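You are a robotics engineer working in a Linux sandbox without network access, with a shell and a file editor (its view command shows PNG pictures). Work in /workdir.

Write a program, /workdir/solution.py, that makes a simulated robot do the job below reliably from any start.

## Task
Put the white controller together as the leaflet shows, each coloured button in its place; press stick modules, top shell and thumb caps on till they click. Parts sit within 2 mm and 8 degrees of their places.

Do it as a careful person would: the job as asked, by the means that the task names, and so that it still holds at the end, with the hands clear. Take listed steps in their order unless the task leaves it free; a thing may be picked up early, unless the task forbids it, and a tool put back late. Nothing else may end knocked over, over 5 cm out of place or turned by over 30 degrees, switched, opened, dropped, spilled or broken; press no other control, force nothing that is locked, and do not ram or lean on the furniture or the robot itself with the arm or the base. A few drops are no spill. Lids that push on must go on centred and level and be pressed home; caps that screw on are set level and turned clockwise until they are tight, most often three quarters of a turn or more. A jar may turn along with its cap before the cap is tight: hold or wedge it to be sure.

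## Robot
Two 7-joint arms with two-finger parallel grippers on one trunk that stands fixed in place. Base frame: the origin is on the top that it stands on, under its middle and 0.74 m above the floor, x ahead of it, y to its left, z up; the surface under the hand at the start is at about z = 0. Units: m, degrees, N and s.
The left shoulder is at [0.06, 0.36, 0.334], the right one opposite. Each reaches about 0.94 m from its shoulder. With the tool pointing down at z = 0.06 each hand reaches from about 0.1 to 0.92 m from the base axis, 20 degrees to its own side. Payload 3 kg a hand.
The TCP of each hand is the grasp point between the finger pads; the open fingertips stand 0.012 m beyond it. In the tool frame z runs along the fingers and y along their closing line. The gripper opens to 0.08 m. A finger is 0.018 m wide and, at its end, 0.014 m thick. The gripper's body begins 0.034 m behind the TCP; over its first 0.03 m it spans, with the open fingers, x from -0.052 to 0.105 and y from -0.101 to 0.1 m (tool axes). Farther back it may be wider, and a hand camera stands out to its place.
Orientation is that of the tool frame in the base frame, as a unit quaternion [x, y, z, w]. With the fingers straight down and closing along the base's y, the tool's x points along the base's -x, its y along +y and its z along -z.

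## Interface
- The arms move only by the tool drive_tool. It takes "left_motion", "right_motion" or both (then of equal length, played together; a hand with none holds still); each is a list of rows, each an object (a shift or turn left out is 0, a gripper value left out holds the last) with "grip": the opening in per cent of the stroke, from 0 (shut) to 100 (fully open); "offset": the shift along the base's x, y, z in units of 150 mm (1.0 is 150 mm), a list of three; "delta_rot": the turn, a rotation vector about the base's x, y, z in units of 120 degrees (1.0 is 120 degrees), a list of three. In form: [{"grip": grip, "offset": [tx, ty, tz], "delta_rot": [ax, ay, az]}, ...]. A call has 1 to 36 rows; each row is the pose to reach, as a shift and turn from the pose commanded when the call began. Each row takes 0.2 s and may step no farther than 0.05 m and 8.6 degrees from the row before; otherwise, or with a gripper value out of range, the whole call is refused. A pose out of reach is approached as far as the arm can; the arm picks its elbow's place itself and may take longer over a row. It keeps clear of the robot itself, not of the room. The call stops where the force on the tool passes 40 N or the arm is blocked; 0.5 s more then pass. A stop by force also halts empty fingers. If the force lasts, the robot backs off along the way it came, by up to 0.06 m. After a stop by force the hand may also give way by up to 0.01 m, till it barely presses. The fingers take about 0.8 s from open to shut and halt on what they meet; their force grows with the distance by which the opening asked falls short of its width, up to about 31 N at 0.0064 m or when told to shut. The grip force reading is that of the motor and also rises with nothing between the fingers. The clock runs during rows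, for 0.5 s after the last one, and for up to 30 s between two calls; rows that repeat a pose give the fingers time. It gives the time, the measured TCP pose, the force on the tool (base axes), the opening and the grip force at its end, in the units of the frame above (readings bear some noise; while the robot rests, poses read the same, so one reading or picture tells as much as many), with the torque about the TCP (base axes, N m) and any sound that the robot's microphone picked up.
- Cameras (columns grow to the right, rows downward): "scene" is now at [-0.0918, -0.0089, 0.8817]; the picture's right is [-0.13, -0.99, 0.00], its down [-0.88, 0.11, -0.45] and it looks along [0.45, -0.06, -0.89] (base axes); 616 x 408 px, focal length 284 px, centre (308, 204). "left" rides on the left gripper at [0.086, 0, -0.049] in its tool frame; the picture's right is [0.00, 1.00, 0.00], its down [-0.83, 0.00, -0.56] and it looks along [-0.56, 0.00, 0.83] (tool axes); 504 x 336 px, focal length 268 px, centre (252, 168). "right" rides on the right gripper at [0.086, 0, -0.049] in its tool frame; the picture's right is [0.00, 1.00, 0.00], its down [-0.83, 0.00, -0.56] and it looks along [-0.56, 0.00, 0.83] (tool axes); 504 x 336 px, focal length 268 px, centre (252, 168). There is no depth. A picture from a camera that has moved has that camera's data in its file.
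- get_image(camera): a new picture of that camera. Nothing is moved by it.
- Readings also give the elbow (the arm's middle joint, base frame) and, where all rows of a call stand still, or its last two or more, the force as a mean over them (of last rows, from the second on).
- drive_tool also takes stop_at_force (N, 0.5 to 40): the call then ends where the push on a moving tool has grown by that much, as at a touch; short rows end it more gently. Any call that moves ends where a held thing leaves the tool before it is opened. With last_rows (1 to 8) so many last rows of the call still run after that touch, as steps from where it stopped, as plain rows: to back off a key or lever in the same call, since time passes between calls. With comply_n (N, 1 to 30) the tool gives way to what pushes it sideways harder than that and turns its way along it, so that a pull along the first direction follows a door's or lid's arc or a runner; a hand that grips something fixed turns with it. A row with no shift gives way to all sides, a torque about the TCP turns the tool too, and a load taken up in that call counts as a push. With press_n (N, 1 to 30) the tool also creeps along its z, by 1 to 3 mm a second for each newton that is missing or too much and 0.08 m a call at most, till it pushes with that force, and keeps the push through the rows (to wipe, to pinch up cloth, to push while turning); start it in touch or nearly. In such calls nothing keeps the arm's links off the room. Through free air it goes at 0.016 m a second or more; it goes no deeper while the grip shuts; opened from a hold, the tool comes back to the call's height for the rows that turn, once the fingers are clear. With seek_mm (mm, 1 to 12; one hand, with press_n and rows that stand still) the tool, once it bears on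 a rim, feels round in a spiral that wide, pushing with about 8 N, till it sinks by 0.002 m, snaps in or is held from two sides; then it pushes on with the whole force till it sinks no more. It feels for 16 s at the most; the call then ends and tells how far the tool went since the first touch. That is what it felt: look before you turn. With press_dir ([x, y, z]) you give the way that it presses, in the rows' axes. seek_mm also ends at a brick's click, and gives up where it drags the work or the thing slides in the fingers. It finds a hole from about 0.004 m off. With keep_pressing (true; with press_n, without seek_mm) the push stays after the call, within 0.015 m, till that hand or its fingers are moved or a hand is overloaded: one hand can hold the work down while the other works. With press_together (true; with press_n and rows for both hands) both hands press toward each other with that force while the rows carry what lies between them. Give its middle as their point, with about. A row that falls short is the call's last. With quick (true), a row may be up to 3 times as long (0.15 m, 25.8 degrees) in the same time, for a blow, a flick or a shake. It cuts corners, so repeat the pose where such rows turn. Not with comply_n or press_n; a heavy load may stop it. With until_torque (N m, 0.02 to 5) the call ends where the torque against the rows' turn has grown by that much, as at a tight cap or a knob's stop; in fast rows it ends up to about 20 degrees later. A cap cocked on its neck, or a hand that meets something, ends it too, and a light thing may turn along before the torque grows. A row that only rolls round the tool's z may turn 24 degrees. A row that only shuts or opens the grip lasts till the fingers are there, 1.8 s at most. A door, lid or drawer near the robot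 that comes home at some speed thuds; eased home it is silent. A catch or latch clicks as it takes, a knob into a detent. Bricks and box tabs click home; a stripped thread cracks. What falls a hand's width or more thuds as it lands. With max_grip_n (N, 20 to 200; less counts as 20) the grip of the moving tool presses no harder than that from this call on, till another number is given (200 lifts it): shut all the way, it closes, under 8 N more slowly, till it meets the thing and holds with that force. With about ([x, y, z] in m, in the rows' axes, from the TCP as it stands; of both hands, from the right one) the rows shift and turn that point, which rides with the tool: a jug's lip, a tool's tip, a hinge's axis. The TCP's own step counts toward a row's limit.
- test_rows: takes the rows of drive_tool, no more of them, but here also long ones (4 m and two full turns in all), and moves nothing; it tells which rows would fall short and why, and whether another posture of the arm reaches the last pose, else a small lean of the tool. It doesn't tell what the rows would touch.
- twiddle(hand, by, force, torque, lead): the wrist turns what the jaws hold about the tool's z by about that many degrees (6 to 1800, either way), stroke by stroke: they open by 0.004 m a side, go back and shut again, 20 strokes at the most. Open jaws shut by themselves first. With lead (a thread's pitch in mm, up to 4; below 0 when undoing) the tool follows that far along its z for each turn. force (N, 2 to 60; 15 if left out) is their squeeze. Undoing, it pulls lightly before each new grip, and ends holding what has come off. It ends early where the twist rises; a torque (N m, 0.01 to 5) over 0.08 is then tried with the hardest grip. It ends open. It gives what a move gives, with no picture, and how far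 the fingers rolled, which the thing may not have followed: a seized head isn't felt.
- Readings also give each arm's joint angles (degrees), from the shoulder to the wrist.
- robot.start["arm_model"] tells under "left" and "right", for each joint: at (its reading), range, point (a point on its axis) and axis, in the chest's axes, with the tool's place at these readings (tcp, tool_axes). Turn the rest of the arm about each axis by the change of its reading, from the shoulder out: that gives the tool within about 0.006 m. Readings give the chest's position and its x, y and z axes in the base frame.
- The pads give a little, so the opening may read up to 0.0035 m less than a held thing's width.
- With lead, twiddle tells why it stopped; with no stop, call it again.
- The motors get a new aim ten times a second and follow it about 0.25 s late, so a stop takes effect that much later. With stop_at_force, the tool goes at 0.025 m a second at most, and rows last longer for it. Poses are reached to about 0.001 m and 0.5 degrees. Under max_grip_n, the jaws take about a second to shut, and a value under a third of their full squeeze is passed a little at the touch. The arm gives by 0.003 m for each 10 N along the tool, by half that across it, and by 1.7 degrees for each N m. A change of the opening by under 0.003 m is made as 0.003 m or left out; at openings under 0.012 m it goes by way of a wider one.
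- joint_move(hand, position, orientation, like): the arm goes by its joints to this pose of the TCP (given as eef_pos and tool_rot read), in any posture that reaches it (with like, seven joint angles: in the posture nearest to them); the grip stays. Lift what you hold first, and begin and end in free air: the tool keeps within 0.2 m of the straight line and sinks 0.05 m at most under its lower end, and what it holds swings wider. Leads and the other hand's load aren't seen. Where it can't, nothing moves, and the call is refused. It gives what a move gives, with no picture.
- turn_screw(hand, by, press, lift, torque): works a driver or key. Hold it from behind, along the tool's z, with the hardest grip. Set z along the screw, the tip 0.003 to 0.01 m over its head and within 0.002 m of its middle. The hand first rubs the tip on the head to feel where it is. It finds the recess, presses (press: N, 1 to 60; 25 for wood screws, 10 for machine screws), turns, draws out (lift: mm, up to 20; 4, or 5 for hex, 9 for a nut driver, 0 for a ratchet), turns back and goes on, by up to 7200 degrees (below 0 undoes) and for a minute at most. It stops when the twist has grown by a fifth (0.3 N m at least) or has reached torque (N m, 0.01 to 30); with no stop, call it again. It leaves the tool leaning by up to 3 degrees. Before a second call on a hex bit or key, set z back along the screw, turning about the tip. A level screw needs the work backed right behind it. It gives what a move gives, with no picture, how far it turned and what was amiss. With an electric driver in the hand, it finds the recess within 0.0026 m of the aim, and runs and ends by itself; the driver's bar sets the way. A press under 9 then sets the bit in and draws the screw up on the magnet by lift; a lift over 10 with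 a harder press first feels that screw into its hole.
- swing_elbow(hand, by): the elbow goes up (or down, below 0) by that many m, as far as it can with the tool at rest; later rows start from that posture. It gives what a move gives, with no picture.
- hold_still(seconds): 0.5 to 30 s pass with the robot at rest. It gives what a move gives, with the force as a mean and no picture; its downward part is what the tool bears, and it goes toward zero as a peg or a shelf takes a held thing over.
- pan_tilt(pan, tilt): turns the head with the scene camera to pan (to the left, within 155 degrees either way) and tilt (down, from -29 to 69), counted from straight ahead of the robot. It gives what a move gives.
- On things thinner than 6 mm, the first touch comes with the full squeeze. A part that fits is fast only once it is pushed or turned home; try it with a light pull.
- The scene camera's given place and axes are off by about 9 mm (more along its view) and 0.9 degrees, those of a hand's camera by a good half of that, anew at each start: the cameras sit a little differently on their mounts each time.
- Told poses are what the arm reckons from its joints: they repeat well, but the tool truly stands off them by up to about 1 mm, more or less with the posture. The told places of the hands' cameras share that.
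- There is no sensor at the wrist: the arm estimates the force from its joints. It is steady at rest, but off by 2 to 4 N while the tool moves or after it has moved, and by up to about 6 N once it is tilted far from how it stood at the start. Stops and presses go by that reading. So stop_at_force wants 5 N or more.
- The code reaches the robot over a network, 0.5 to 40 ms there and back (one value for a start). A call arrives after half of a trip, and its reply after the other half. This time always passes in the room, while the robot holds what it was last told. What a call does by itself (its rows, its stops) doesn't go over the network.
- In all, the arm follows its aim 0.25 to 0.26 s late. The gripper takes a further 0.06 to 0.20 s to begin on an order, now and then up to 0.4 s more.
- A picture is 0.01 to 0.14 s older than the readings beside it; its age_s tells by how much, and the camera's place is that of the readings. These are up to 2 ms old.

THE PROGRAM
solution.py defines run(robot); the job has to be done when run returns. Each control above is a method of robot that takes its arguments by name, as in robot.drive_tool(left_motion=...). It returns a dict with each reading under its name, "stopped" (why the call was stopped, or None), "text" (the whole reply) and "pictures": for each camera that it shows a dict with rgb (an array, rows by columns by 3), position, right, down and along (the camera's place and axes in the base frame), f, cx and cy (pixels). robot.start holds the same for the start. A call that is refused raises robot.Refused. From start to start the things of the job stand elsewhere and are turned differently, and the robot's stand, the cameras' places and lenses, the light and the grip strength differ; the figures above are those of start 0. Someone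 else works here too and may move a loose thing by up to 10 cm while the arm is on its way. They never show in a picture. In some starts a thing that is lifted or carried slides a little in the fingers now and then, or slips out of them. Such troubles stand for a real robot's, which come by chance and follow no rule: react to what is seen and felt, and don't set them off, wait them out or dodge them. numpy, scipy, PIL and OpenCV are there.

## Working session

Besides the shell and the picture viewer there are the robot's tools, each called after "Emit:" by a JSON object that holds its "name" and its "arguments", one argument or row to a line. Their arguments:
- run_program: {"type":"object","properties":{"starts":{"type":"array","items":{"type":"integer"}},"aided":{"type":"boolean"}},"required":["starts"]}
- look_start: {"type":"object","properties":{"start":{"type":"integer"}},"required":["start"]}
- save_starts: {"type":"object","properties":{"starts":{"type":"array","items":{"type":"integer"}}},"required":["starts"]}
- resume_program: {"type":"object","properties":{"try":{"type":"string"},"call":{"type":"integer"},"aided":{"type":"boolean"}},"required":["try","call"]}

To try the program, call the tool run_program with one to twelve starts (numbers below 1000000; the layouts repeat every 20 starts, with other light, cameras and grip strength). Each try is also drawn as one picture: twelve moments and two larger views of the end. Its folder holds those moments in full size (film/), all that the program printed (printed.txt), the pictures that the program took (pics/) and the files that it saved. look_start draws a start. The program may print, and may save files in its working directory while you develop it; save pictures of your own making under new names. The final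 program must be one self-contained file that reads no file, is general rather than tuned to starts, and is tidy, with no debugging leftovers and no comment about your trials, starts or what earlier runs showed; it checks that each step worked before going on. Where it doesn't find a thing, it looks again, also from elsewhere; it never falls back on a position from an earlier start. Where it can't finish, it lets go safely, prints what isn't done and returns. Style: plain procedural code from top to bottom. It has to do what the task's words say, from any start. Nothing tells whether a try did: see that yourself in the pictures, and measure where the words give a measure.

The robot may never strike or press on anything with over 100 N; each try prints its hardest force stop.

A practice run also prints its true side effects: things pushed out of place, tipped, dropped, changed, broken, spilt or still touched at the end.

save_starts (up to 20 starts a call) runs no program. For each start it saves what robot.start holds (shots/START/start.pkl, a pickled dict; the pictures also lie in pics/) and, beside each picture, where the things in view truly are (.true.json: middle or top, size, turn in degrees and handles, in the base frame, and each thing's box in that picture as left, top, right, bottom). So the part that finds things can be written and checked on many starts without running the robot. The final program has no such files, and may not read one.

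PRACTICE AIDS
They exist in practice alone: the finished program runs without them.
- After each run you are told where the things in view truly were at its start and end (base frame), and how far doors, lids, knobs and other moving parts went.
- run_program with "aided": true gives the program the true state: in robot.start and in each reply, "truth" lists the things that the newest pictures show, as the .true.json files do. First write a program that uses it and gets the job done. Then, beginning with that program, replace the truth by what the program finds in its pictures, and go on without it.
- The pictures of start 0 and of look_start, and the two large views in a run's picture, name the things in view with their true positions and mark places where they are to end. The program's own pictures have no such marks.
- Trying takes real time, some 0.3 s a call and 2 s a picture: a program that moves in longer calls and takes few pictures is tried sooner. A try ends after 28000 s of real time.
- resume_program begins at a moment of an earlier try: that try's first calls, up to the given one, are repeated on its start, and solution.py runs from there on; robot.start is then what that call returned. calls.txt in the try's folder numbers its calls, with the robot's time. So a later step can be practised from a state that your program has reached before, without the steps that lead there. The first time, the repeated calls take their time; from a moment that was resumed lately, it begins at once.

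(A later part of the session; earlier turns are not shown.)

```bash
cd /workdir && cat src/g_act.py
```

```text
# ---------------------------------------------------------------- travelling and looking

def points_of(thing):
    return apply(thing.pose, thing.kind.shape.sparse)


def raised(hand, pose, height):
    lowest = apply(pose, corners_of(blocks_with_load(opening(hand))))[:, 2].min()
    return frame((0, 0, max(0, height - lowest))) @ pose


def at_ease(hand, pose, height):
    """An upright tool pose near this one, well within reach and well away from the leaflet."""
    numbers = tool_numbers(hand, pose)
    local = apply(inv(state.base), numbers[:3])
    span = (apply(state.base, (local[0], min(local[1], 50), 0)) - shoulder(hand))[:2]
    height = max(numbers[2], height)
    position = np.r_[shoulder(hand)[:2] + unit(span) * np.clip(norm(span), 380 + 1.3 * (height - 130), 680), height]
    middle = easy_yaw(hand, position)
    return tool_at(position, np.clip(numbers[6], middle - 135, middle + 135))


def glide(hand, goal, grip):
    """Go up, across and down to the goal by the clearest way. True if the tool got there."""
    def trouble(way):
        stations = [pose for first, last in zip(way, way[1:]) for pose in way_between(hand, first, last, 25)]
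        return sum((strain(hand, pose) == np.inf) + 3 * max(0, 1 - room(pose, blocks, cloud) / 6) for pose in stations[:-1])

    cloud, blocks, start = obstacles(), blocks_with_load(max(opening(hand), grip or 0)), state.aim[hand]
    height = 8 + max([points_of(thing)[:, 2].max() for thing in state.things if thing is not state.load] + [35])
    detour = [start, at_ease(hand, start, 130), at_ease(hand, goal, 130), goal]
    ways = [[raised(hand, pose, height + rise) for pose in way] for way in ([start, goal], detour) for rise in (0, 50)]
    way = min(ways, key=trouble)
    log('  way', [w is way for w in ways].index(True), trouble(way))  #dev
    poses = []
    for first, last in zip([start] + way, way + [goal]):
        if not np.allclose(first, last, atol=0.01):
            poses += way_between(hand, first, last, 25 if state.load else 40) + [last]
    return drive(hand, poses + [goal], grip)


def travel(hand, goal, grip=None):
    """Go to the goal. An empty hand first sets its elbow up again if that has strayed, and covers the high part of the
    way by the joints. True if the tool got there."""
    strayed = abs(state.reading[hand + '_joint angles'][2]) > 22
    if not state.load and strayed and state.aim[hand][2, 3] < HIGH and glide(hand, at_ease(hand, state.aim[hand], 130), grip):
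        swing(hand, state.aim[hand])
    start = state.aim[hand]
    if not state.load and max(start[2, 3], goal[2, 3]) > HIGH:
        if start[2, 3] > HIGH or glide(hand, at_ease(hand, start, HIGH + 20), grip):
            swing(hand, goal if goal[2, 3] > HIGH else at_ease(hand, goal, HIGH + 20))
    arrived = glide(hand, goal, grip)
    if not arrived and (not state.load or holding(hand)):
        state.failed.append((hand, goal))
    return arrived


def park(hand):
    travel(hand, tool_at((500, 420, 420) if hand == 'left' else (640, -270, 420), -45 * SIDE[hand]), 80)


def use(hand):
    if state.hand != hand:
        park(state.hand)
    state.hand = hand


def look(hand, target, yaw, lean, distance):
    use(hand)
    travel(hand, viewing_pose(target, yaw, lean, distance), 80)
    return photo(hand)


def two_views(hand, pose, lift, grip=None):
    """Pictures from beside and above the tool pose and from straight above it; None if the hand did not get there."""
    near, cloud, gap = frame((0, 0, lift)) @ pose, obstacles(), max(opening(hand), grip or 0)
    steps = apply(flat(0, 0, 0, tool_numbers(hand, pose)[6]),
                  [(40, 0, 28), (15, 35, 28), (15, -35, 28), (-15, 30, 28), (-15, -30, 28), (0, 0, 40)])
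    limit = max(8, pose_cost(hand, near, 0, cloud) + 2)
    far = min((frame(step) @ near for step in steps), key=lambda far: max(pose_cost(hand, far, gap, cloud), limit))
    if travel(hand, far, grip):
        first = photo(hand)
        if move(hand, frame((0, 0, 28)) @ near, near, step=15, rest=2):
            return [first, photo(hand)]
    if not state.load or holding(hand):
        state.failed.append((hand, pose))
    return None


def survey(variant):
    """Pictures of the whole table from above; each variant takes them from other places."""
    x, y = ((350, 0), (300, 60), (410, -60), (290, -30))[variant % 4]
    rows = {'right': (-320, -190, -60), 'left': (210, 70)}
    state.robot.tag = 'survey'  #dev
    return [look(hand, (max(x, 350 if abs(row) > 300 else 0), row + y, 7), -90 * SIDE[hand], 30, 270)
            for hand in sorted(SIDE, key=lambda hand: hand != state.hand) for row in rows[hand]]


def find_loose_parts(views):
    """Find all the parts that are still to be put in."""
    state.things, state.inspected = [thing for thing in state.things if thing.seated], None
    for thing in find_parts(views, [seat.kind for seat in state.seats if not seat.filled], state.things):
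        state.things.append(Record(kind=thing.kind, pose=thing.pose, seated=False))
        log('  found', thing.kind.name, middle_of(thing), 'tilt %.0f score %.2f' % (tilt_of(thing.pose), thing.score))  #dev


def inspect(plan):
    """Look closely at the part that the plan is to take. False if it is not there."""
    hand, thing, shape = plan.hand, plan.thing, plan.thing.kind.shape
    use(hand)
    state.inspected = None
    tips, heights = apply(plan.tool, corners_of(hand_blocks(plan.gap)))[:, 2].min(), points_of(thing)[:, 2]
    state.robot.tag = 'pick'  #dev
    views = two_views(hand, plan.tool, heights.max() + max(0, state.base[2, 3] - heights.min()) + 8 - tips, plan.gap)
    if not views:
        return True
    seen = match_at(thing.kind, views, middle_of(thing), 12, 1.0 if shape.radius < 40 else 2.0, [thing.pose])
    log('  seen', thing.kind.name, middle_of(seen), 'moved', middle_of(seen) - middle_of(thing), 'tilt %.1f yaw %.0f score %.2f' % (tilt_of(seen.pose), yaw_of(seen.pose), seen.score))  #dev
    if seen.score < 0.27:
        state.refuted.append(thing)
        return False
    thing.pose, state.inspected = seen.pose, thing
    if tilt_of(seen.pose) < 0.1:
        pose = fit_pose(shape, views, seen.pose, [1, 1, 1.2, 0, 0, 2], (2, 1.5))[0]
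        thing.pose = flat(*pose[:2, 3], seen.pose[2, 3], yaw_of(pose))
    return True


# ---------------------------------------------------------------- keeping track of the assembly

def cover_of(thing):
    """What may hide a part of the assembly."""
    return [other for other in state.things if (other.seated or other is state.load) and other is not thing]


def fit_seated(thing, views, pose, spread):
    return fit_pose(thing.kind.shape, views, pose, spread, (3, 2, 1.5), cover_of(thing))


def blend(thing, pose, gain, along):
    """Take the thing that part of the way to a measured pose, and those others along with it."""
    change = gain * np.r_[(pose - thing.pose)[:2, 3], 0, 0, 0, wrap(yaw_of(pose) - yaw_of(thing.pose))]
    change = nudged(thing.pose, change) @ inv(thing.pose)
    for other in along:
        other.pose = change @ other.pose


def follow_assembly(views, radius):
    """Measure where the assembly is, looking for it within the radius. Gives its outer shell's pose as seen, or None."""
    seated = [thing for thing in state.things if thing.seated]
    shell = [thing for thing in seated if thing.kind.name.endswith('shell')][-1]
    tries = [nudged(shell.pose, [0, 0, z, 0, 0, yaw]) for z in (-0.7, 0.7) for yaw in np.linspace(-1, 1, 11) * radius / 3]
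    guesses = scan(shell.kind.shape, views, tries, radius, 1 + radius / 60, 300, cover_of(shell))[:3]
    fits = [fit_seated(shell, views, start, [1.5, 1.5, 1, 0, 0, 1]) for start in [shell.pose] + [pose for _, pose in guesses]]
    pose, match = max(fits, key=lambda fit: fit[1] * (1.15 if fit is fits[0] else 1))
    log('  assembly %.2f' % match, (pose - shell.pose)[:3, 3], '%.2f' % (yaw_of(pose) - yaw_of(shell.pose)))  #dev
    if match < 0.3:
        return None
    blend(shell, pose, 1 if norm((pose - shell.pose)[:2, 3]) > 1.5 else 0.6, seated)
    return pose


def realign(seat, views):
    """Measure where the seat is. Gives how far from the place so reckoned it shows, or None if it is not seen."""
    carrier, pose = carrier_of(seat), follow_assembly(views, 12)
    if seat.kind.name == 'cap':
        return None if pose is None else np.zeros(3)
    if seat.parent:
        pose, match = fit_seated(carrier, views, carrier.pose, [1.5, 1.5, 1, 0, 0, 0.7])
        log('  carrier', carrier.kind.name, '%.2f' % match, (pose - carrier.pose)[:3, 3], '%.2f' % (yaw_of(pose) - yaw_of(carrier.pose)))  #dev
        if match < 0.22:
            return None
        blend(carrier, pose, 0.45, carried_by(carrier))
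    return None if pose is None else (pose - carrier.pose)[:3, 3]


# ---------------------------------------------------------------- handling

def settle(hand, goal, tolerance=0.4):
    """Take up what the arm is short of the goal."""
    for share in (1, 0.7, 0.7):
        miss = goal[:3, 3] - tool_pose(hand)[:3, 3]
        if norm(miss[:2]) < tolerance and abs(miss[2]) < 0.8 or not shift(hand, *np.clip(miss * share, -2, 2), stop_at_force=8):
            break


def squeeze_for(width):
    return width - 8 if width > 18 else 0.0


def holding(hand):
    return opening(hand) > squeeze_for(state.load.width) + 1.5


def let_go(hand, gap):
    drive(hand, [state.aim[hand]] * 2, gap)
    state.load = None
    shift(hand, z=12, step=4)


def reach_down(plan):
    """Bring the open fingers down beside the part, beside a thin one until they touch the floor. True if they are there."""
    hand, tool = plan.hand, plan.tool
    elsewhere = norm(rotvec_of(inv(state.aim[hand]) @ tool)) > 8 or norm((state.aim[hand] - tool)[:2, 3]) > 4
    if elsewhere and not travel(hand, frame((0, 0, 30)) @ tool, plan.gap):
        return False
    move(hand, frame((0, 0, state.aim[hand][2, 3] - tool[2, 3])) @ tool, grip=plan.gap, rest=1)
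    if move(hand, frame((0, 0, 5)) @ tool, step=5, stop_at_force=8):
        settle(hand, frame((0, 0, 5)) @ tool, 0.6)
        shift(hand, z=-6.5 if plan.thing.kind.patch[2] < 4 else -5, step=1.7, stop_at_force=8)
    return norm((tool_pose(hand) - tool)[:3, 3]) < 2.7


def fit_held(views, held, spread, reaches):
    """The share of edges matched and the pose in the tool of the part in the hand."""
    def placed(values, view):
        return inv(state.mount[view.camera]) @ nudged(held, values, shape.middle)

    shape = state.load.kind.shape
    values, match = fit_edges(shape, views, placed, spread, reaches)
    return match, nudged(held, values, shape.middle)


def grasp(plan):
    """Take the part, see how it shows between the fingers and lift it a little. True if it is in the hand."""
    hand, thing = plan.hand, plan.thing
    state.inspected = None
    if reach_down(plan):
        miss = (inv(plan.tool) @ tool_pose(hand))[:3, 3]
        drive(hand, [state.aim[hand]] * 2, squeeze_for(plan.width))
        state.load, thing.width, thing.held = thing, plan.width, frame(-miss * [1, 0, 1]) @ plan.held
        if holding(hand) and opening(hand) < plan.width + 2:
            state.robot.tag = 'grasp'  #dev
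            views = [photo(hand)]
            thing.match, thing.shown = max((fit_held(views, flat(x, 0) @ thing.held, [1, 0.5, 0.1, 0.3, 0.3, 1], (4, 3, 2, 1.5))
                                            for x in (0, -1.5, 1.5)), key=lambda fit: fit[0])
            log('  taken %.2f' % thing.match, (thing.shown - thing.held)[:3, 3], 'gap %.1f' % opening(hand))  #dev
            if thing.match > 0.35 and norm((thing.shown - thing.held)[:3, 3]) > 2:
                thing.held = thing.shown
            shift(hand, z=10, step=4)
            return True
    log('  GRASP FAILED', (tool_pose(hand) - plan.tool)[:3, 3], opening(hand))  #dev
    state.failed.append((hand, plan.tool))
    let_go(hand, plan.gap)
    return False


def sits_firm(views):
    """True if the part shows in the fingers as it did before; otherwise its new place there is estimated."""
    thing = state.load
    match, shown = fit_held(views, thing.shown, [0.7, 0.5, 0.1, 0.3, 0.3, 1], (3, 2, 1.5))
    log('  held %.2f' % match, (shown - thing.shown)[:3, 3], rotvec_of(shown @ inv(thing.shown)))  #dev
    if match > 0.6 * thing.match and norm((shown - thing.shown)[:3, 3]) < 1.1:
        return True
    starts = [nudged(thing.shown, [x, 0, z, 0, pitch, 0]) for x, z, pitch in product((-3, 0, 3), (0, 3, 6), (-12, 0, 12))]
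    thing.match, shown = max((fit_held(views, start, [2, 0.5, 1, 1, 6, 1], (6, 4, 3, 2, 1.5)) for start in starts),
                             key=lambda fit: fit[0])
    log('  SLID %.2f' % thing.match, (shown - thing.shown)[:3, 3], rotvec_of(shown @ inv(thing.shown)))  #dev
    if thing.match > 0.25:
        thing.held = thing.shown = shown
    return False


def put_down(hand):
    """Stand the held part at a free place, or else where it came from."""
    thing = state.load
    for _ in range(3):
        tool = plan_put_down(hand, thing, thing.held, thing.width + 8, free_spots(thing), obstacles())[1]
        tool = thing.pose @ inv(thing.held) if tool is None else tool
        log('  put down', tool_numbers(hand, tool), 'tilt', tilt_of(tool @ thing.held))  #dev
        state.robot.tag = 'put'  #dev
        if travel(hand, frame((0, 0, 12)) @ tool) and sits_firm([photo(hand)]) or not holding(hand):
            break
    kept = holding(hand)
    if kept:
        points = apply(state.aim[hand], np.vstack([apply(thing.held, thing.kind.shape.sparse), corners_of(hand_blocks(0))]))
        shift(hand, z=(floor_at(points) - points[:, 2]).max() + 0.2, step=2, stop_at_force=7)
    thing.pose = tool_pose(hand) @ thing.held
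    if tilt_of(thing.pose) < 25:
        thing.pose = flat(*thing.pose[:2, 3], floor_at(thing.pose[:3, 3]), yaw_of(thing.pose))
    let_go(hand, thing.width + 8)
    shift(hand, z=15)
    return kept


def press(hand, forces):
    """Push down, harder each time, until there is a click."""
    for force in forces:
        if not state.clicked:
            shift(hand, z=-3 - force / 3, step=1, stop_at_force=force)


def push_in(hand, seat, goal):
    """Lower the held part into its seat, feeling for the way in if it meets a rim. True if it went down."""
    def height():
        return tool_pose(hand)[2, 3] - goal[2, 3]

    kind = seat.kind
    shift(hand, z=-height() - 3, step=0.8, stop_at_force=8)
    say(hand, 'touch', goal)  #dev
    if kind.seeks and height() > seat.proud + kind.clicks / 2 and holding(hand):
        drive(hand, [state.aim[hand]] * 2, press_n=9, seek_mm=3)
        state.aim[hand] = tool_pose(hand)
        log('  SEEK', (tool_pose(hand) - goal)[:3, 3])  #dev
        if norm((tool_pose(hand) - goal)[:2, 3]) > 3.2:
            return False
    if kind.clicks and height() < seat.proud + 0.5 and holding(hand):
        press(hand, (18, 26))
    return kind.clicks and state.clicked or height() < seat.proud - kind.clicks / 2


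def insert(plan, seat):
    """Put the held part in its seat and let go. False if it is still in the hand or was lost."""
    hand, thing, kind = plan.hand, plan.thing, plan.thing.kind
    state.robot.tag = 'hover'  #dev
    views = two_views(hand, seat_pose(seat) @ plan.turn @ inv(thing.held), kind.entry + 12)
    if not views or not holding(hand) or kind.shape.radius < 40 and realign(seat, views) is None:
        return False
    goal = seat_pose(seat) @ plan.turn @ inv(thing.held)
    if room(frame((0, 0, 1)) @ goal, hand_blocks(plan.width), obstacles()) < -1:
        return False
    goal = frame(getattr(state, 'inject', lambda: (0, 0, 0))()) @ goal  #dev
    state.clicked = False
    for nudge in [(0, 0)] * 2 + list(circle(1.3)[[0, 20, 7, 27, 13, 33]]):
        if not holding(hand) or not sits_firm(views):
            return False
        above = frame((*nudge, kind.entry + 1.5)) @ goal
        move(hand, above, step=6, stop_at_force=8)
        settle(hand, above)
        say(hand, 'above', above)  #dev
        if push_in(hand, seat, goal):
            thing.pose = seat_pose(seat) @ plan.turn
            let_go(hand, plan.width + 5)
            return True
        shift(hand, z=goal[2, 3] + kind.entry + 3 - state.aim[hand][2, 3], step=3, rest=2)
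        state.robot.tag = 'retry'  #dev
        views = [photo(hand)]
    return False


def check_seated(hand, thing, seat, tool):
    """Look at the part in its seat and note its pose. Gives that pose in the seat's frame, or None if it is not seen."""
    state.robot.tag = 'check'  #dev
    views = two_views(hand, tool, max(0, points_of(thing)[:, 2].max() + 20 - tool[2, 3]), 60)
    if not views:
        return None
    bias = None if thing.kind.name == 'top shell' else realign(seat, views)
    turn = round(yaw_of(inv(seat_pose(seat)) @ thing.pose) / thing.kind.period) * thing.kind.period
    home = frame((0, 0, 0) if bias is None else bias) @ seat_pose(seat) @ flat(0, 0, 0, turn)
    fits = [fit_seated(thing, views, frame((0, 0, z)) @ home, [1.5, 1.5, 1.5, 4, 4, 3]) for z in (0, 2.5)]
    pose, match = fits[fits[1][1] > 1.25 * fits[0][1]]
    off = inv(home) @ pose
    log('  CHECK', thing.kind.name, '%.2f' % match, off[:3, 3], rotvec_of(off), state.clicked, '%.2f %.2f' % (fits[0][1], fits[1][1]))  #dev
    thing.pose = seat_pose(seat) @ flat(0, 0, 0, turn) @ off
    return off if match > 0.22 else None


def press_home(hand, thing, seat, tool):
    """Push a part that is in place but has not clicked with the closed fingertips."""
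    top = thing.kind.shape.points[:, 2].max()
    for x, y in seat.press_at:
        above = tool_at(apply(thing.pose, (x, y, top + 24)), tool_numbers(hand, tool)[6])
        if not state.clicked and travel(hand, above, 0):
            shift(hand, z=-16, step=2, stop_at_force=8)
            press(hand, (24, 33))
            shift(hand, z=12, step=4)


def confirm(hand, thing, seat):
    """True if the part that was put in has clicked or is seen to sit right; one yet to click is pressed home first."""
    tool, put, clicks = thing.pose @ inv(thing.held), inv(seat_pose(seat)) @ thing.pose, seat.kind.clicks
    off = None if clicks and state.clicked else check_seated(hand, thing, seat, tool)
    if off is not None and clicks and norm(off[:2, 3]) < 2.5:
        press_home(hand, thing, seat, tool)
        off = None if state.clicked else check_seated(hand, thing, seat, tool)
    if clicks and state.clicked:
        thing.pose = seat_pose(seat) @ put
        return True
    if off is None or norm(off[:2, 3]) > 2.5 or off[2, 3] > (0.8 if clicks else 2) or tilt_of(off) > 7:
        return False
    thing.pose = seat_pose(seat) @ put @ flat(*off[:2, 3] / 2, 0, yaw_of(off) / 2)
    return True


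def carry_out(plan, seat):
    """Take the part and put it in its seat or down elsewhere. False if something went otherwise than planned."""
    hand, thing = plan.hand, plan.thing
    if not grasp(plan):
        return False
    if plan.turn is not None and insert(plan, seat):
        if confirm(hand, thing, seat):
            thing.seated, seat.filled = True, thing
        return True
    if holding(hand):
        return put_down(hand) and plan.turn is None
    log('  LOST')  #dev
    let_go(hand, plan.gap)
    return False


def look_again(seat, variant):
    """Look the whole table over, and the assembly closely."""
    views = survey(variant)
    follow_assembly(views, 100)
    state.robot.tag = 'close'  #dev
    target = apply(state.things[0].pose, (0, -13, 15))
    close = [look(state.hand, target, -yaw * SIDE[state.hand], lean, 160) for yaw, lean in ((0, 0), (90, 30), (170, 0))]
    realign(seat, close)
    find_loose_parts(views)


def install(seat):
    """Fetch a part of the seat's kind and put it in; after each mishap, look the whole table over again."""
    log('STEP', seat.kind.name, 't=%.0f' % state.reading['t'])  #dev
    mishaps = 0
    for _ in range(45):
        plan = choose_plan(seat)
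        if plan: log('  plan', plan.thing.kind.name, plan.hand, 'direct' if plan.turn is not None else 'move', tool_numbers(plan.hand, plan.tool), plan.gap)  #dev
        if not plan: log('  NO PLAN')  #dev
        ready = plan and state.inspected is plan.thing and plan.hand == state.hand
        if not plan or not (carry_out(plan, seat) if ready else inspect(plan)):
            mishaps += 1
            if mishaps > 8:
                break
            look_again(seat, mishaps)
        if seat.filled:
            return
    raise Stuck('the ' + seat.kind.name + ' could not be put in')
```

```bash
cd /workdir && cat src/h_job.py src/e_see.py src/b_parts.py
```

```text
# ---------------------------------------------------------------- the job

def make_seats(buttons):
    """The seats in the order of the leaflet, each given in the frame of the part that carries it."""
    seats = []

    def add(name, x, y, z, on=None, proud=1.6, press_at=((0, 0),)):
        seats.append(Record(kind=state.kinds[name], pose=flat(x, y, z), parent=on, proud=proud, press_at=press_at,
                            filled=None))
        return seats[-1]

    add('battery', 0, -3, 2.9)
    add('motor', -58.5, -48, 2.9)
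    add('motor', 58.5, -48, 2.9)
    board = add('board', 0, 0, 12.1, proud=2.5)
    modules = [add('module', x, -13, 3.4, board, proud=1.9) for x in (-15, 15)]
    add('direction pad', -42, 4, 3.4, board)
    pad = add('button pad', 42, 4, 3.4, board)
    for kind, (x, y) in zip(buttons, ((-12.5, 0), (0, 12.5), (12.5, 0), (0, -12.5))):
        add(kind.name, x, y, 2, pad, proud=2.2)
    add('top shell', 0, 0, 13.3, proud=3.3, press_at=((0, 14), (-58, -14), (60, -18)))
    for module in modules:
        add('cap', 0, 0, 15.4, module, proud=4.2)
    return seats


def calibrate(hand):
    """Find how the hand's camera sits; gives the lower shell's pose as measured by that."""
    shell = state.things[0]
    for distance in (170, 200):
        state.robot.tag = 'cal'  #dev
        views = [look(hand, apply(shell.pose, (0, -13, 8)), -yaw * SIDE[hand], lean, distance)
                 for yaw, lean in ((-30, 0), (10, 30), (90, 0), (135, 30), (180, 0))]
        pose, match = fit_mount(hand, shell.kind.shape, views, shell.pose)
        log('cal', hand, pose[:3, 3], yaw_of(pose), match)  #dev
        if match > 0.3:
            return flat(*pose[:3, 3], yaw_of(pose))
    raise Stuck('the lower shell could not be measured')


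def read_leaflet():
    """Find the leaflet, and read from it where each button goes."""
    for distance in (400, 340, 460):
        state.robot.tag = 'leaflet'  #dev
        views = [look('left', apply(state.base, (0, 255, 170)), yaw, -25, distance) for yaw in (-25, 5)]
        leaflet, match = find_leaflet(views)
        log('leaflet', leaflet[:3, 3], match)  #dev
        if match > 0.3:
            state.leaflet = leaflet
            buttons = read_buttons(views + [look('left', apply(leaflet, (129.5, 64.5, 0)), -15, -5, 220)])
            if buttons:
                return buttons
    raise Stuck('the leaflet could not be read')


def look_over():
    """Find the lower shell, the leaflet and the parts."""
    for hand in SIDE:
        shift(hand, z=max(0, 330 - state.aim[hand][2, 3]))
    park('left')
    for variant in range(4):
        views = survey(variant)
        by_hand = [[view for view in views if view.camera == hand] for hand in SIDE]
        for own in by_hand:
            balance_white(own)
        shells = [thing for own in by_hand for thing in find_parts(own, [state.kinds['lower shell']], [])]
        log('shells', [(thing.pose[:3, 3], yaw_of(thing.pose), thing.score) for thing in shells])  #dev
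        if shells:
            break
    else:
        raise Stuck('the lower shell was not found')
    shell = Record(kind=shells[0].kind, pose=max(shells, key=lambda thing: thing.score).pose, seated=True)
    state.base, state.things = shell.pose, [shell]
    state.base = shell.pose = calibrate('left')
    state.seats = make_seats(read_leaflet())
    change = inv(shell.pose) @ calibrate('right')
    share = 0.5 if norm(change[:3, 3]) < 2.5 else 1
    state.base = shell.pose = shell.pose @ flat(*share * change[:3, 3], share * yaw_of(change))
    for own in by_hand:
        balance_white(own)
    find_loose_parts(views)


def run(robot):
    robot = Recorder(robot)  #dev
    state.robot, state.reading, state.kinds = robot, robot.start, make_kinds()
    state.aim = {hand: tool_pose(hand) for hand in SIDE}
    state.base = flat(340, 0, 7, -90)
    try:
        look_over()
        for seat in state.seats:
            if not seat.filled:
                install(seat)
    except (Stuck, robot.Refused) as reason:
        left = [seat.kind.name for seat in state.seats if not seat.filled]
        print('Not finished:', reason, '- still to be put in:', ', '.join(left) or 'everything')
        log('STUCK', reason)  #dev
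        if state.load:
            put_down(state.hand)
    finally:  #dev
        robot.dump()  #dev
    park(state.hand)
# ---------------------------------------------------------------- finding things

def floor_at(points):
    """The height of the tray or the table under each point."""
    local = apply(inv(state.base), points) - TRAY_MIDDLE
    return state.base[2, 3] - TRAY_SIZE[2] * (np.abs(local[..., :2]) > TRAY_SIZE[:2] / 2).any(-1)


def pixels_of(view, points):
    return project(view, apply(inv(camera_of(view)), points))


def colours_of(view, points, blur=0.7):
    """Log lightness, log red to green and log blue to green at the points, against the tray's; and which are in sight."""
    if ('colour', blur) not in view.fields:
        logs = np.log(cv2.GaussianBlur(view.rgb.astype(np.float32), (0, 0), blur) + 6)
        view.fields['colour', blur] = logs @ np.float32([[1 / 3, 1, 0], [1 / 3, -1, -1], [1 / 3, 0, 1]])
    pixels = pixels_of(view, points)
    seen = lookup(view.free, pixels, cv2.BORDER_CONSTANT) > 0.99
    return lookup(view.fields['colour', blur], pixels) - state.white[view.camera], seen


def balance_white(views):
    points = apply(state.base, [(u, v, 0) for u in range(-250, 251, 10) for v in range(-110, 121, 10)])
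    samples = [colours[seen] for colours, seen in (colours_of(view, points) for view in views)]
    state.white[views[0].camera] = state.white[views[0].camera] + np.median(np.vstack(samples), 0)


def likeness(kind, colours, shaded=False):
    """How like the kind's the colours are, from 0 to 1; in the shade of the hand they are less sure."""
    shade, doubt = ((-0.3, 0, 0), (1.1, 0.09, 0.09)) if shaded else ((0, 0, 0), (0.4, 0.06, 0.06))
    misses = [norm((colours - colour - shade) / (doubt + norm(colour[1:]) * np.array([0, 0.17, 0.17])), axis=-1)
              for colour in kind.colours]
    return 1 / (1 + 0.25 * np.min(misses, 0) ** 2) ** 2


def colour_match(kind, views, pose):
    sights = [colours_of(view, apply(pose, kind.shape.inside)) for view in views]
    samples = np.vstack([colours[seen] for colours, seen in sights])
    shaded = min(view.told[2, 3] for view in views) < 110
    return likeness(kind, samples.mean(0), shaded) if len(samples) > 20 else 0.0


def behind_leaflet(view, points):
    """Which of the points show against the leaflet or are hidden by it."""
    if state.leaflet is None:
        return np.zeros(points.shape[:-1], bool)
    eye, local = apply(inv(state.leaflet), camera_of(view)[:3, 3]), apply(inv(state.leaflet), points)
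    share = eye[2] / np.maximum(eye[2] - local[..., 2], 1e-6)
    crossing = eye + (local - eye) * share[..., None]
    return (abs(crossing[..., 0]) < LEAFLET_SIZE[0] / 2) & (crossing[..., 1] > 8) & (crossing[..., 1] < LEAFLET_SIZE[1])


def table_cells():
    """Points a little above the floor, 2 mm apart, in rows along the tray."""
    u, v = np.meshgrid(np.arange(-480, 560, 2.0), np.arange(-260, 320, 2.0))
    points = apply(state.base, np.dstack([u, v, 0 * u]))
    points[..., 2] = floor_at(points) + 9
    return points


def contrast_map(views, window, kind=None):
    """How much each cell stands out from the floor around it (in the kind's colour, if one is given)."""
    points = table_cells()
    total, weight = 0, 1e-3
    for view in views:
        colours, seen = colours_of(view, points, 1.0)
        seen &= ~behind_leaflet(view, points)
        coded = np.full(colours.shape, 128, np.uint8)
        for cells in (seen & (points[..., 2] == level) for level in np.unique(points[seen, 2])):
            coded[cells] = np.clip((colours[cells] - np.median(colours[cells], 0)) * 80 + 128.5, 0, 255)
        contrast = norm((coded - cv2.medianBlur(coded, window // 4 * 2 + 1).astype(float)) / 80 * [1, 3, 3], axis=2)
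        share = seen * unit(camera_of(view)[:3, 3] - points)[..., 2] ** 4
        total = total + share * contrast ** 2 / (contrast ** 2 + 0.25 ** 2) * (likeness(kind, colours) if kind else 1)
        weight = weight + share
    lines = [cv2.morphologyEx(total / weight, cv2.MORPH_OPEN, np.ones(size)) for size in ((1, window // 2), (window // 2, 1))]
    return total / weight - np.maximum(*lines)


def likely_spots(kind, views, contrast, known):
    """The places where a blob of this kind's size and colour stands out, best first, away from the known things."""
    points, contrast = table_cells(), contrast.copy()
    for thing in known:
        cells = np.zeros(contrast.shape, np.uint8)
        for cell in (apply(thing.pose, thing.kind.shape.sparse) - points[0, 0]) @ state.base[:3, :2] / 2:
            cv2.circle(cells, cell.round().astype(int).tolist(), 5 if thing.kind.name == 'lower shell' else 2, 1, -1)
        contrast[ndimage.binary_fill_holes(cells)] = 0
    for hand in SIDE:
        contrast[norm((points - shoulder(hand))[..., :2], axis=2) < BODY_RADIUS - 10] = 0
    if state.leaflet is not None:
        across, _, out = np.moveaxis(apply(inv(state.leaflet), points), -1, 0)
        contrast[(abs(across) < LEAFLET_SIZE[0] / 2 + 5) & (out < 0)] = 0
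    scale = 1 + np.sqrt(kind.shape.size[0] * kind.shape.size[1]) / 6
    blobs = cv2.GaussianBlur(contrast, (0, 0), scale) - cv2.GaussianBlur(contrast, (0, 0), 2 * scale)
    peaks = (blobs == ndimage.maximum_filter(blobs, int(2 * scale))) & (blobs > 0.025)
    ranks = [blob * colour_match(kind, views, frame(spot - kind.shape.middle)) for spot, blob in zip(points[peaks], blobs[peaks])]
    return [points[peaks][k] for k in np.argsort(ranks)[::-1] if ranks[k] > 0.004]


def resting_poses(kind, spot):
    """The ways in which such a part can rest at the spot: on the tray, on the table or across the tray's edge."""
    shape, step = kind.shape, min(20, 340 / kind.shape.size.max())
    around = spot + np.c_[circle(shape.radius + 6), np.zeros(40)]
    floors = floor_at(around)
    turns = [(flat(0, 0, 0, yaw) @ frame(rotvec=(0, tilt, 0)) @ flat(0, 0, 0, roll), floor)
             for tilt in kind.tilts for yaw in np.arange(0, 360 if tilt % 180 else kind.period, step)
             for roll in range(0, kind.period if tilt % 180 else 1, 90) for floor in np.unique(floors)]
    if np.ptp(floors) and kind.name not in ('lower shell', 'top shell'):
        uphill = unit((around - spot).T @ (floors - floors.mean()))
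        level = [turn for turn, floor in turns if floor == floors.min() and tilt_of(turn) < 1]
        for turn, angle in product(level, np.array([200, 400, 600, 800]) / shape.size[:2].min()):
            side = max(np.r_[turn[:3, :2].T, -turn[:3, :2].T], key=uphill.dot)
            turns += [(frame(rotvec=np.cross(rising, [0, 0, angle])) @ turn, floors.min())
                      for rising in (uphill, side) if angle < 40]
    return [flat(*spot[:2], floor) @ frame(-apply(turn, shape.middle) * [1, 1, 0] - [0, 0, apply(turn, shape.sparse)[:, 2].min()]) @ turn
            for turn, floor in turns]


def match_at(kind, views, spot, radius, step=1.5, hints=()):
    """The best fit of such a part near the spot, as a thing with a score from 0 to 1."""
    views = [view for view in views if colours_of(view, spot[None])[1][0]]
    found, tried = [Record(kind=kind, pose=flat(*spot), score=0.0)], []
    for _, pose in scan(kind.shape, views, [*hints, *resting_poses(kind, spot)], radius, step) if views else ():
        if len(tried) < 5 and all(pose[:3, 2] @ other[:3, 2] < 0.95 or abs(pose[2, 3] - other[2, 3]) > 4 for other in tried):
            tried.append(pose)
            tilt = 0.3 if tilt_of(pose) % 180 < 1 else 4
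            pose, match = fit_pose(kind.shape, views, pose, [3, 3, 0.3 + tilt / 4, tilt, tilt, 5], (3, 2, 1.5))
            floor = floor_at(apply(pose, kind.shape.middle))
            if tilt_of(pose) < 5 and abs(pose[2, 3] - floor) < 2:
                pose = flat(*pose[:2, 3], floor, yaw_of(pose))
            score = match * colour_match(kind, views, pose) ** 0.5 * (0.85 if tilt_of(pose) > 135 else 1)
            found.append(Record(kind=kind, pose=pose, score=score))
    state.tries = found  #dev
    return max(found, key=lambda thing: thing.score)


def middle_of(thing):
    return apply(thing.pose, thing.kind.shape.middle)


def find_leaflet(views):
    """The leaflet's pose: x along its foot, y up the sheet, z out of its face."""
    width, height = LEAFLET_SIZE
    panels = [(x, y, 100.8, 88) for x in (-151.2, -50.4, 50.4, 151.2) for y in (141, 228.5)]
    panels += [(x, 52, 201.6, 90) for x in (-100.8, 100.8)]
    sheet = build([(box(width, height, 0, height / 2), -1, 0)] + [(box(w, h, x, y), 0, 0.1) for x, y, w, h in panels], 6.0)
    guess = state.base @ flat(0, 180, -TRAY_SIZE[2])
    tries = [guess @ flat(0, 0, 0, yaw) @ frame(rotvec=(62, 0, 0)) for yaw in range(-12, 13, 3)]
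    return fit_pose(sheet, views, scan(sheet, views, tries, 120, 4, 300)[0][1], [5, 5, 0.3, 0.1, 0.3, 1])


def overlap(first, second):
    reach = sum(np.sort(thing.kind.shape.size)[1] for thing in (first, second)) / 2
    return norm((middle_of(first) - middle_of(second))[:2]) < 0.65 * reach


def find_parts(views, kinds, known):
    """The parts of these kinds (one entry for each part wanted) that the views show beside the known things."""
    candidates, contrast = [], contrast_map(views, 70)
    for kind in sorted({kind.name: kind for kind in kinds}.values(), key=lambda kind: -kind.shape.radius):
        large, sure = kind.shape.radius > 40, [thing for thing in candidates if thing.score > 0.5]
        for spot in likely_spots(kind, views, contrast_map(views, 400, kind) if large else contrast, known + sure)[:2 if large else 24]:
            thing = match_at(kind, views, spot, *((40, 3) if large else (min(5 + 0.9 * kind.shape.radius, 20), 1.5)))
            if any(other.kind is kind and overlap(thing, other) for other in state.refuted):
                thing.score *= 0.4
            candidates.append(thing)
            if thing.score > 0.5 and not any(overlap(thing, other) for other in sure):
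                sure.append(thing)
            if sum(other.kind is kind for other in sure) >= kinds.count(kind):
                break
    found = []
    state.candidates = candidates  #dev
    for thing in sorted(candidates, key=lambda thing: -thing.score * thing.kind.shape.radius ** 0.2):
        wanted = sum(other.kind is thing.kind for other in found) < kinds.count(thing.kind)
        if wanted and thing.score > 0.18 and not any(overlap(thing, other) for other in known + found):
            found.append(thing)
    return found


def read_buttons(views):
    """The kinds of button that the leaflet's view from above shows left, top, right and bottom, or None."""
    kinds = [kind for name, kind in state.kinds.items() if name.endswith(' button')]
    hues = unit(np.array([kind.colours[0, 1:] for kind in kinds]))
    dots = np.array([(-8.6, 0, 0), (0, 8.6, 0), (8.6, 0, 0), (0, -8.6, 0)]) + (129.5, 64.5, 0)
    shifts = np.array([(x, y, 0) for x in range(-12, 13) for y in range(-12, 13)])
    readings = []
    for view in views:
        colours, seen = colours_of(view, apply(state.leaflet, shifts[:, None] + dots))
        for order in permutations(range(4)):
            alike = np.exp(8 * ((unit(colours[..., 1:]) * hues[list(order)]).sum(2) - 1))
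            strength = norm(colours[..., 1:], axis=2) * alike * seen
            readings.append(((strength.min(1) + strength.mean(1) / 2).max(), order))
    (best, order), *others = sorted(readings, reverse=True)
    log('dots', best, order, max(score for score, other in others if other != order))  #dev
    clear = best > 0.3 and all(score < 0.85 * best for score, other in others if other != order)
    return [kinds[k] for k in order] if clear else None
def make_kinds():
    """The kinds of part. colours: see colours_of; period: the turn that leaves the part alike; tilts: those at which
    it can rest; grips: direction, width and place along the fingers' face, and spare ones that serve only for moving
    it; patch: half width, foot and top of the face that the fingers press on; tips and offsets: where the fingertips
    may be when it is put in; entry: the height from which it engages; seeks: whether it may be rubbed on its seat's
    rim to find the way in."""
    def kind(name, colours, period, tilts=(0,), grips=(), patch=None, tips=(), offsets=(0,), entry=0.0, clicks=False,
             spare=()):
        return Record(name=name, shape=shapes['button' if name.endswith(' button') else name], period=period,
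                      colours=np.reshape(colours, (-1, 3)), tilts=tilts, grips=grips, patch=patch, tips=tips,
                      offsets=offsets, entry=entry, clicks=clicks, spare=spare,
                      seeks=name not in ('top shell', 'cap') and not name.endswith(' button'))

    def square(width, depth=None):
        return [(turn, depth if depth and turn % 180 else width, 0) for turn in range(0, 360, 90)]

    def all_round(width):
        return [(turn, width, 0) for turn in range(0, 360, 15)]

    shapes = make_shapes()
    hues = {'teal': (-0.65, -0.72, 0), 'yellow': (-0.45, 0.25, -1.24), 'purple': (-0.55, 0.31, 0.63), 'orange': (-0.6, 0.61, -0.7)}
    kinds = [
        kind('lower shell', (-0.9, 0, 0), 360),
        kind('top shell', (0.3, 0.04, -0.07), 360, (0,), square(58)[1::2], (6, 0, 18), (6,), (0, 14, -14), 8, True),
        kind('board', (-0.6, -0.6, -0.34), 360, (0,), square(46.3)[1::2], (6, 1.3, 3.6), (0.9,), (20, -20, 26, -26), 6.5),
        kind('battery', (-0.3, -0.4, 0.42), 180, (0,), square(46, 30), (15, 0, 8), (4,), (0, 4, -4), 3.5),
        kind('motor', [(-0.25, 0.2, -0.45), (-0.2, 0.15, -0.25), (-0.1, 0.15, -0.1)], 360, (0, 90),
             all_round(20), (0, 0, 18), (11,), (0, 3, -3), 6),
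        kind('module', [(-0.05, 0.01, -0.08), (-0.1, -0.12, -0.15)], 90, (0, 90), square(16), (8, 0, 11.5), (3.5, 6), (0, 3, -3), 3, True),
        kind('direction pad', (-0.8, 0.02, 0), 90, (0, 90, 180), square(24), (4, 2.5, 18.5), (6, 10), (0, 3, -3), 3),
        kind('button pad', (0.15, 0.02, -0.07), 90, (0, 180), square(39.4), (0, 0, 6.3), (1.8, 3), (0, 3, -3), 3,
             spare=[(turn, 32.1, place) for turn in range(45, 360, 90) for place in (-8.84, 8.84)]),
        kind('cap', (-1.25, 0.03, -0.02), 15, (0, 71, 180), all_round(19), (0, 9, 13), (6, 8.5), (0, 2, -2), 7, True)]
    kinds += [kind(hue + ' button', colour, 15, (0, 90, 180), all_round(9), (0, 0, 15), (7, 10),
                   (0, 3.5, -3.5), 5) for hue, colour in hues.items()]
    return {kind.name: kind for kind in kinds}
```

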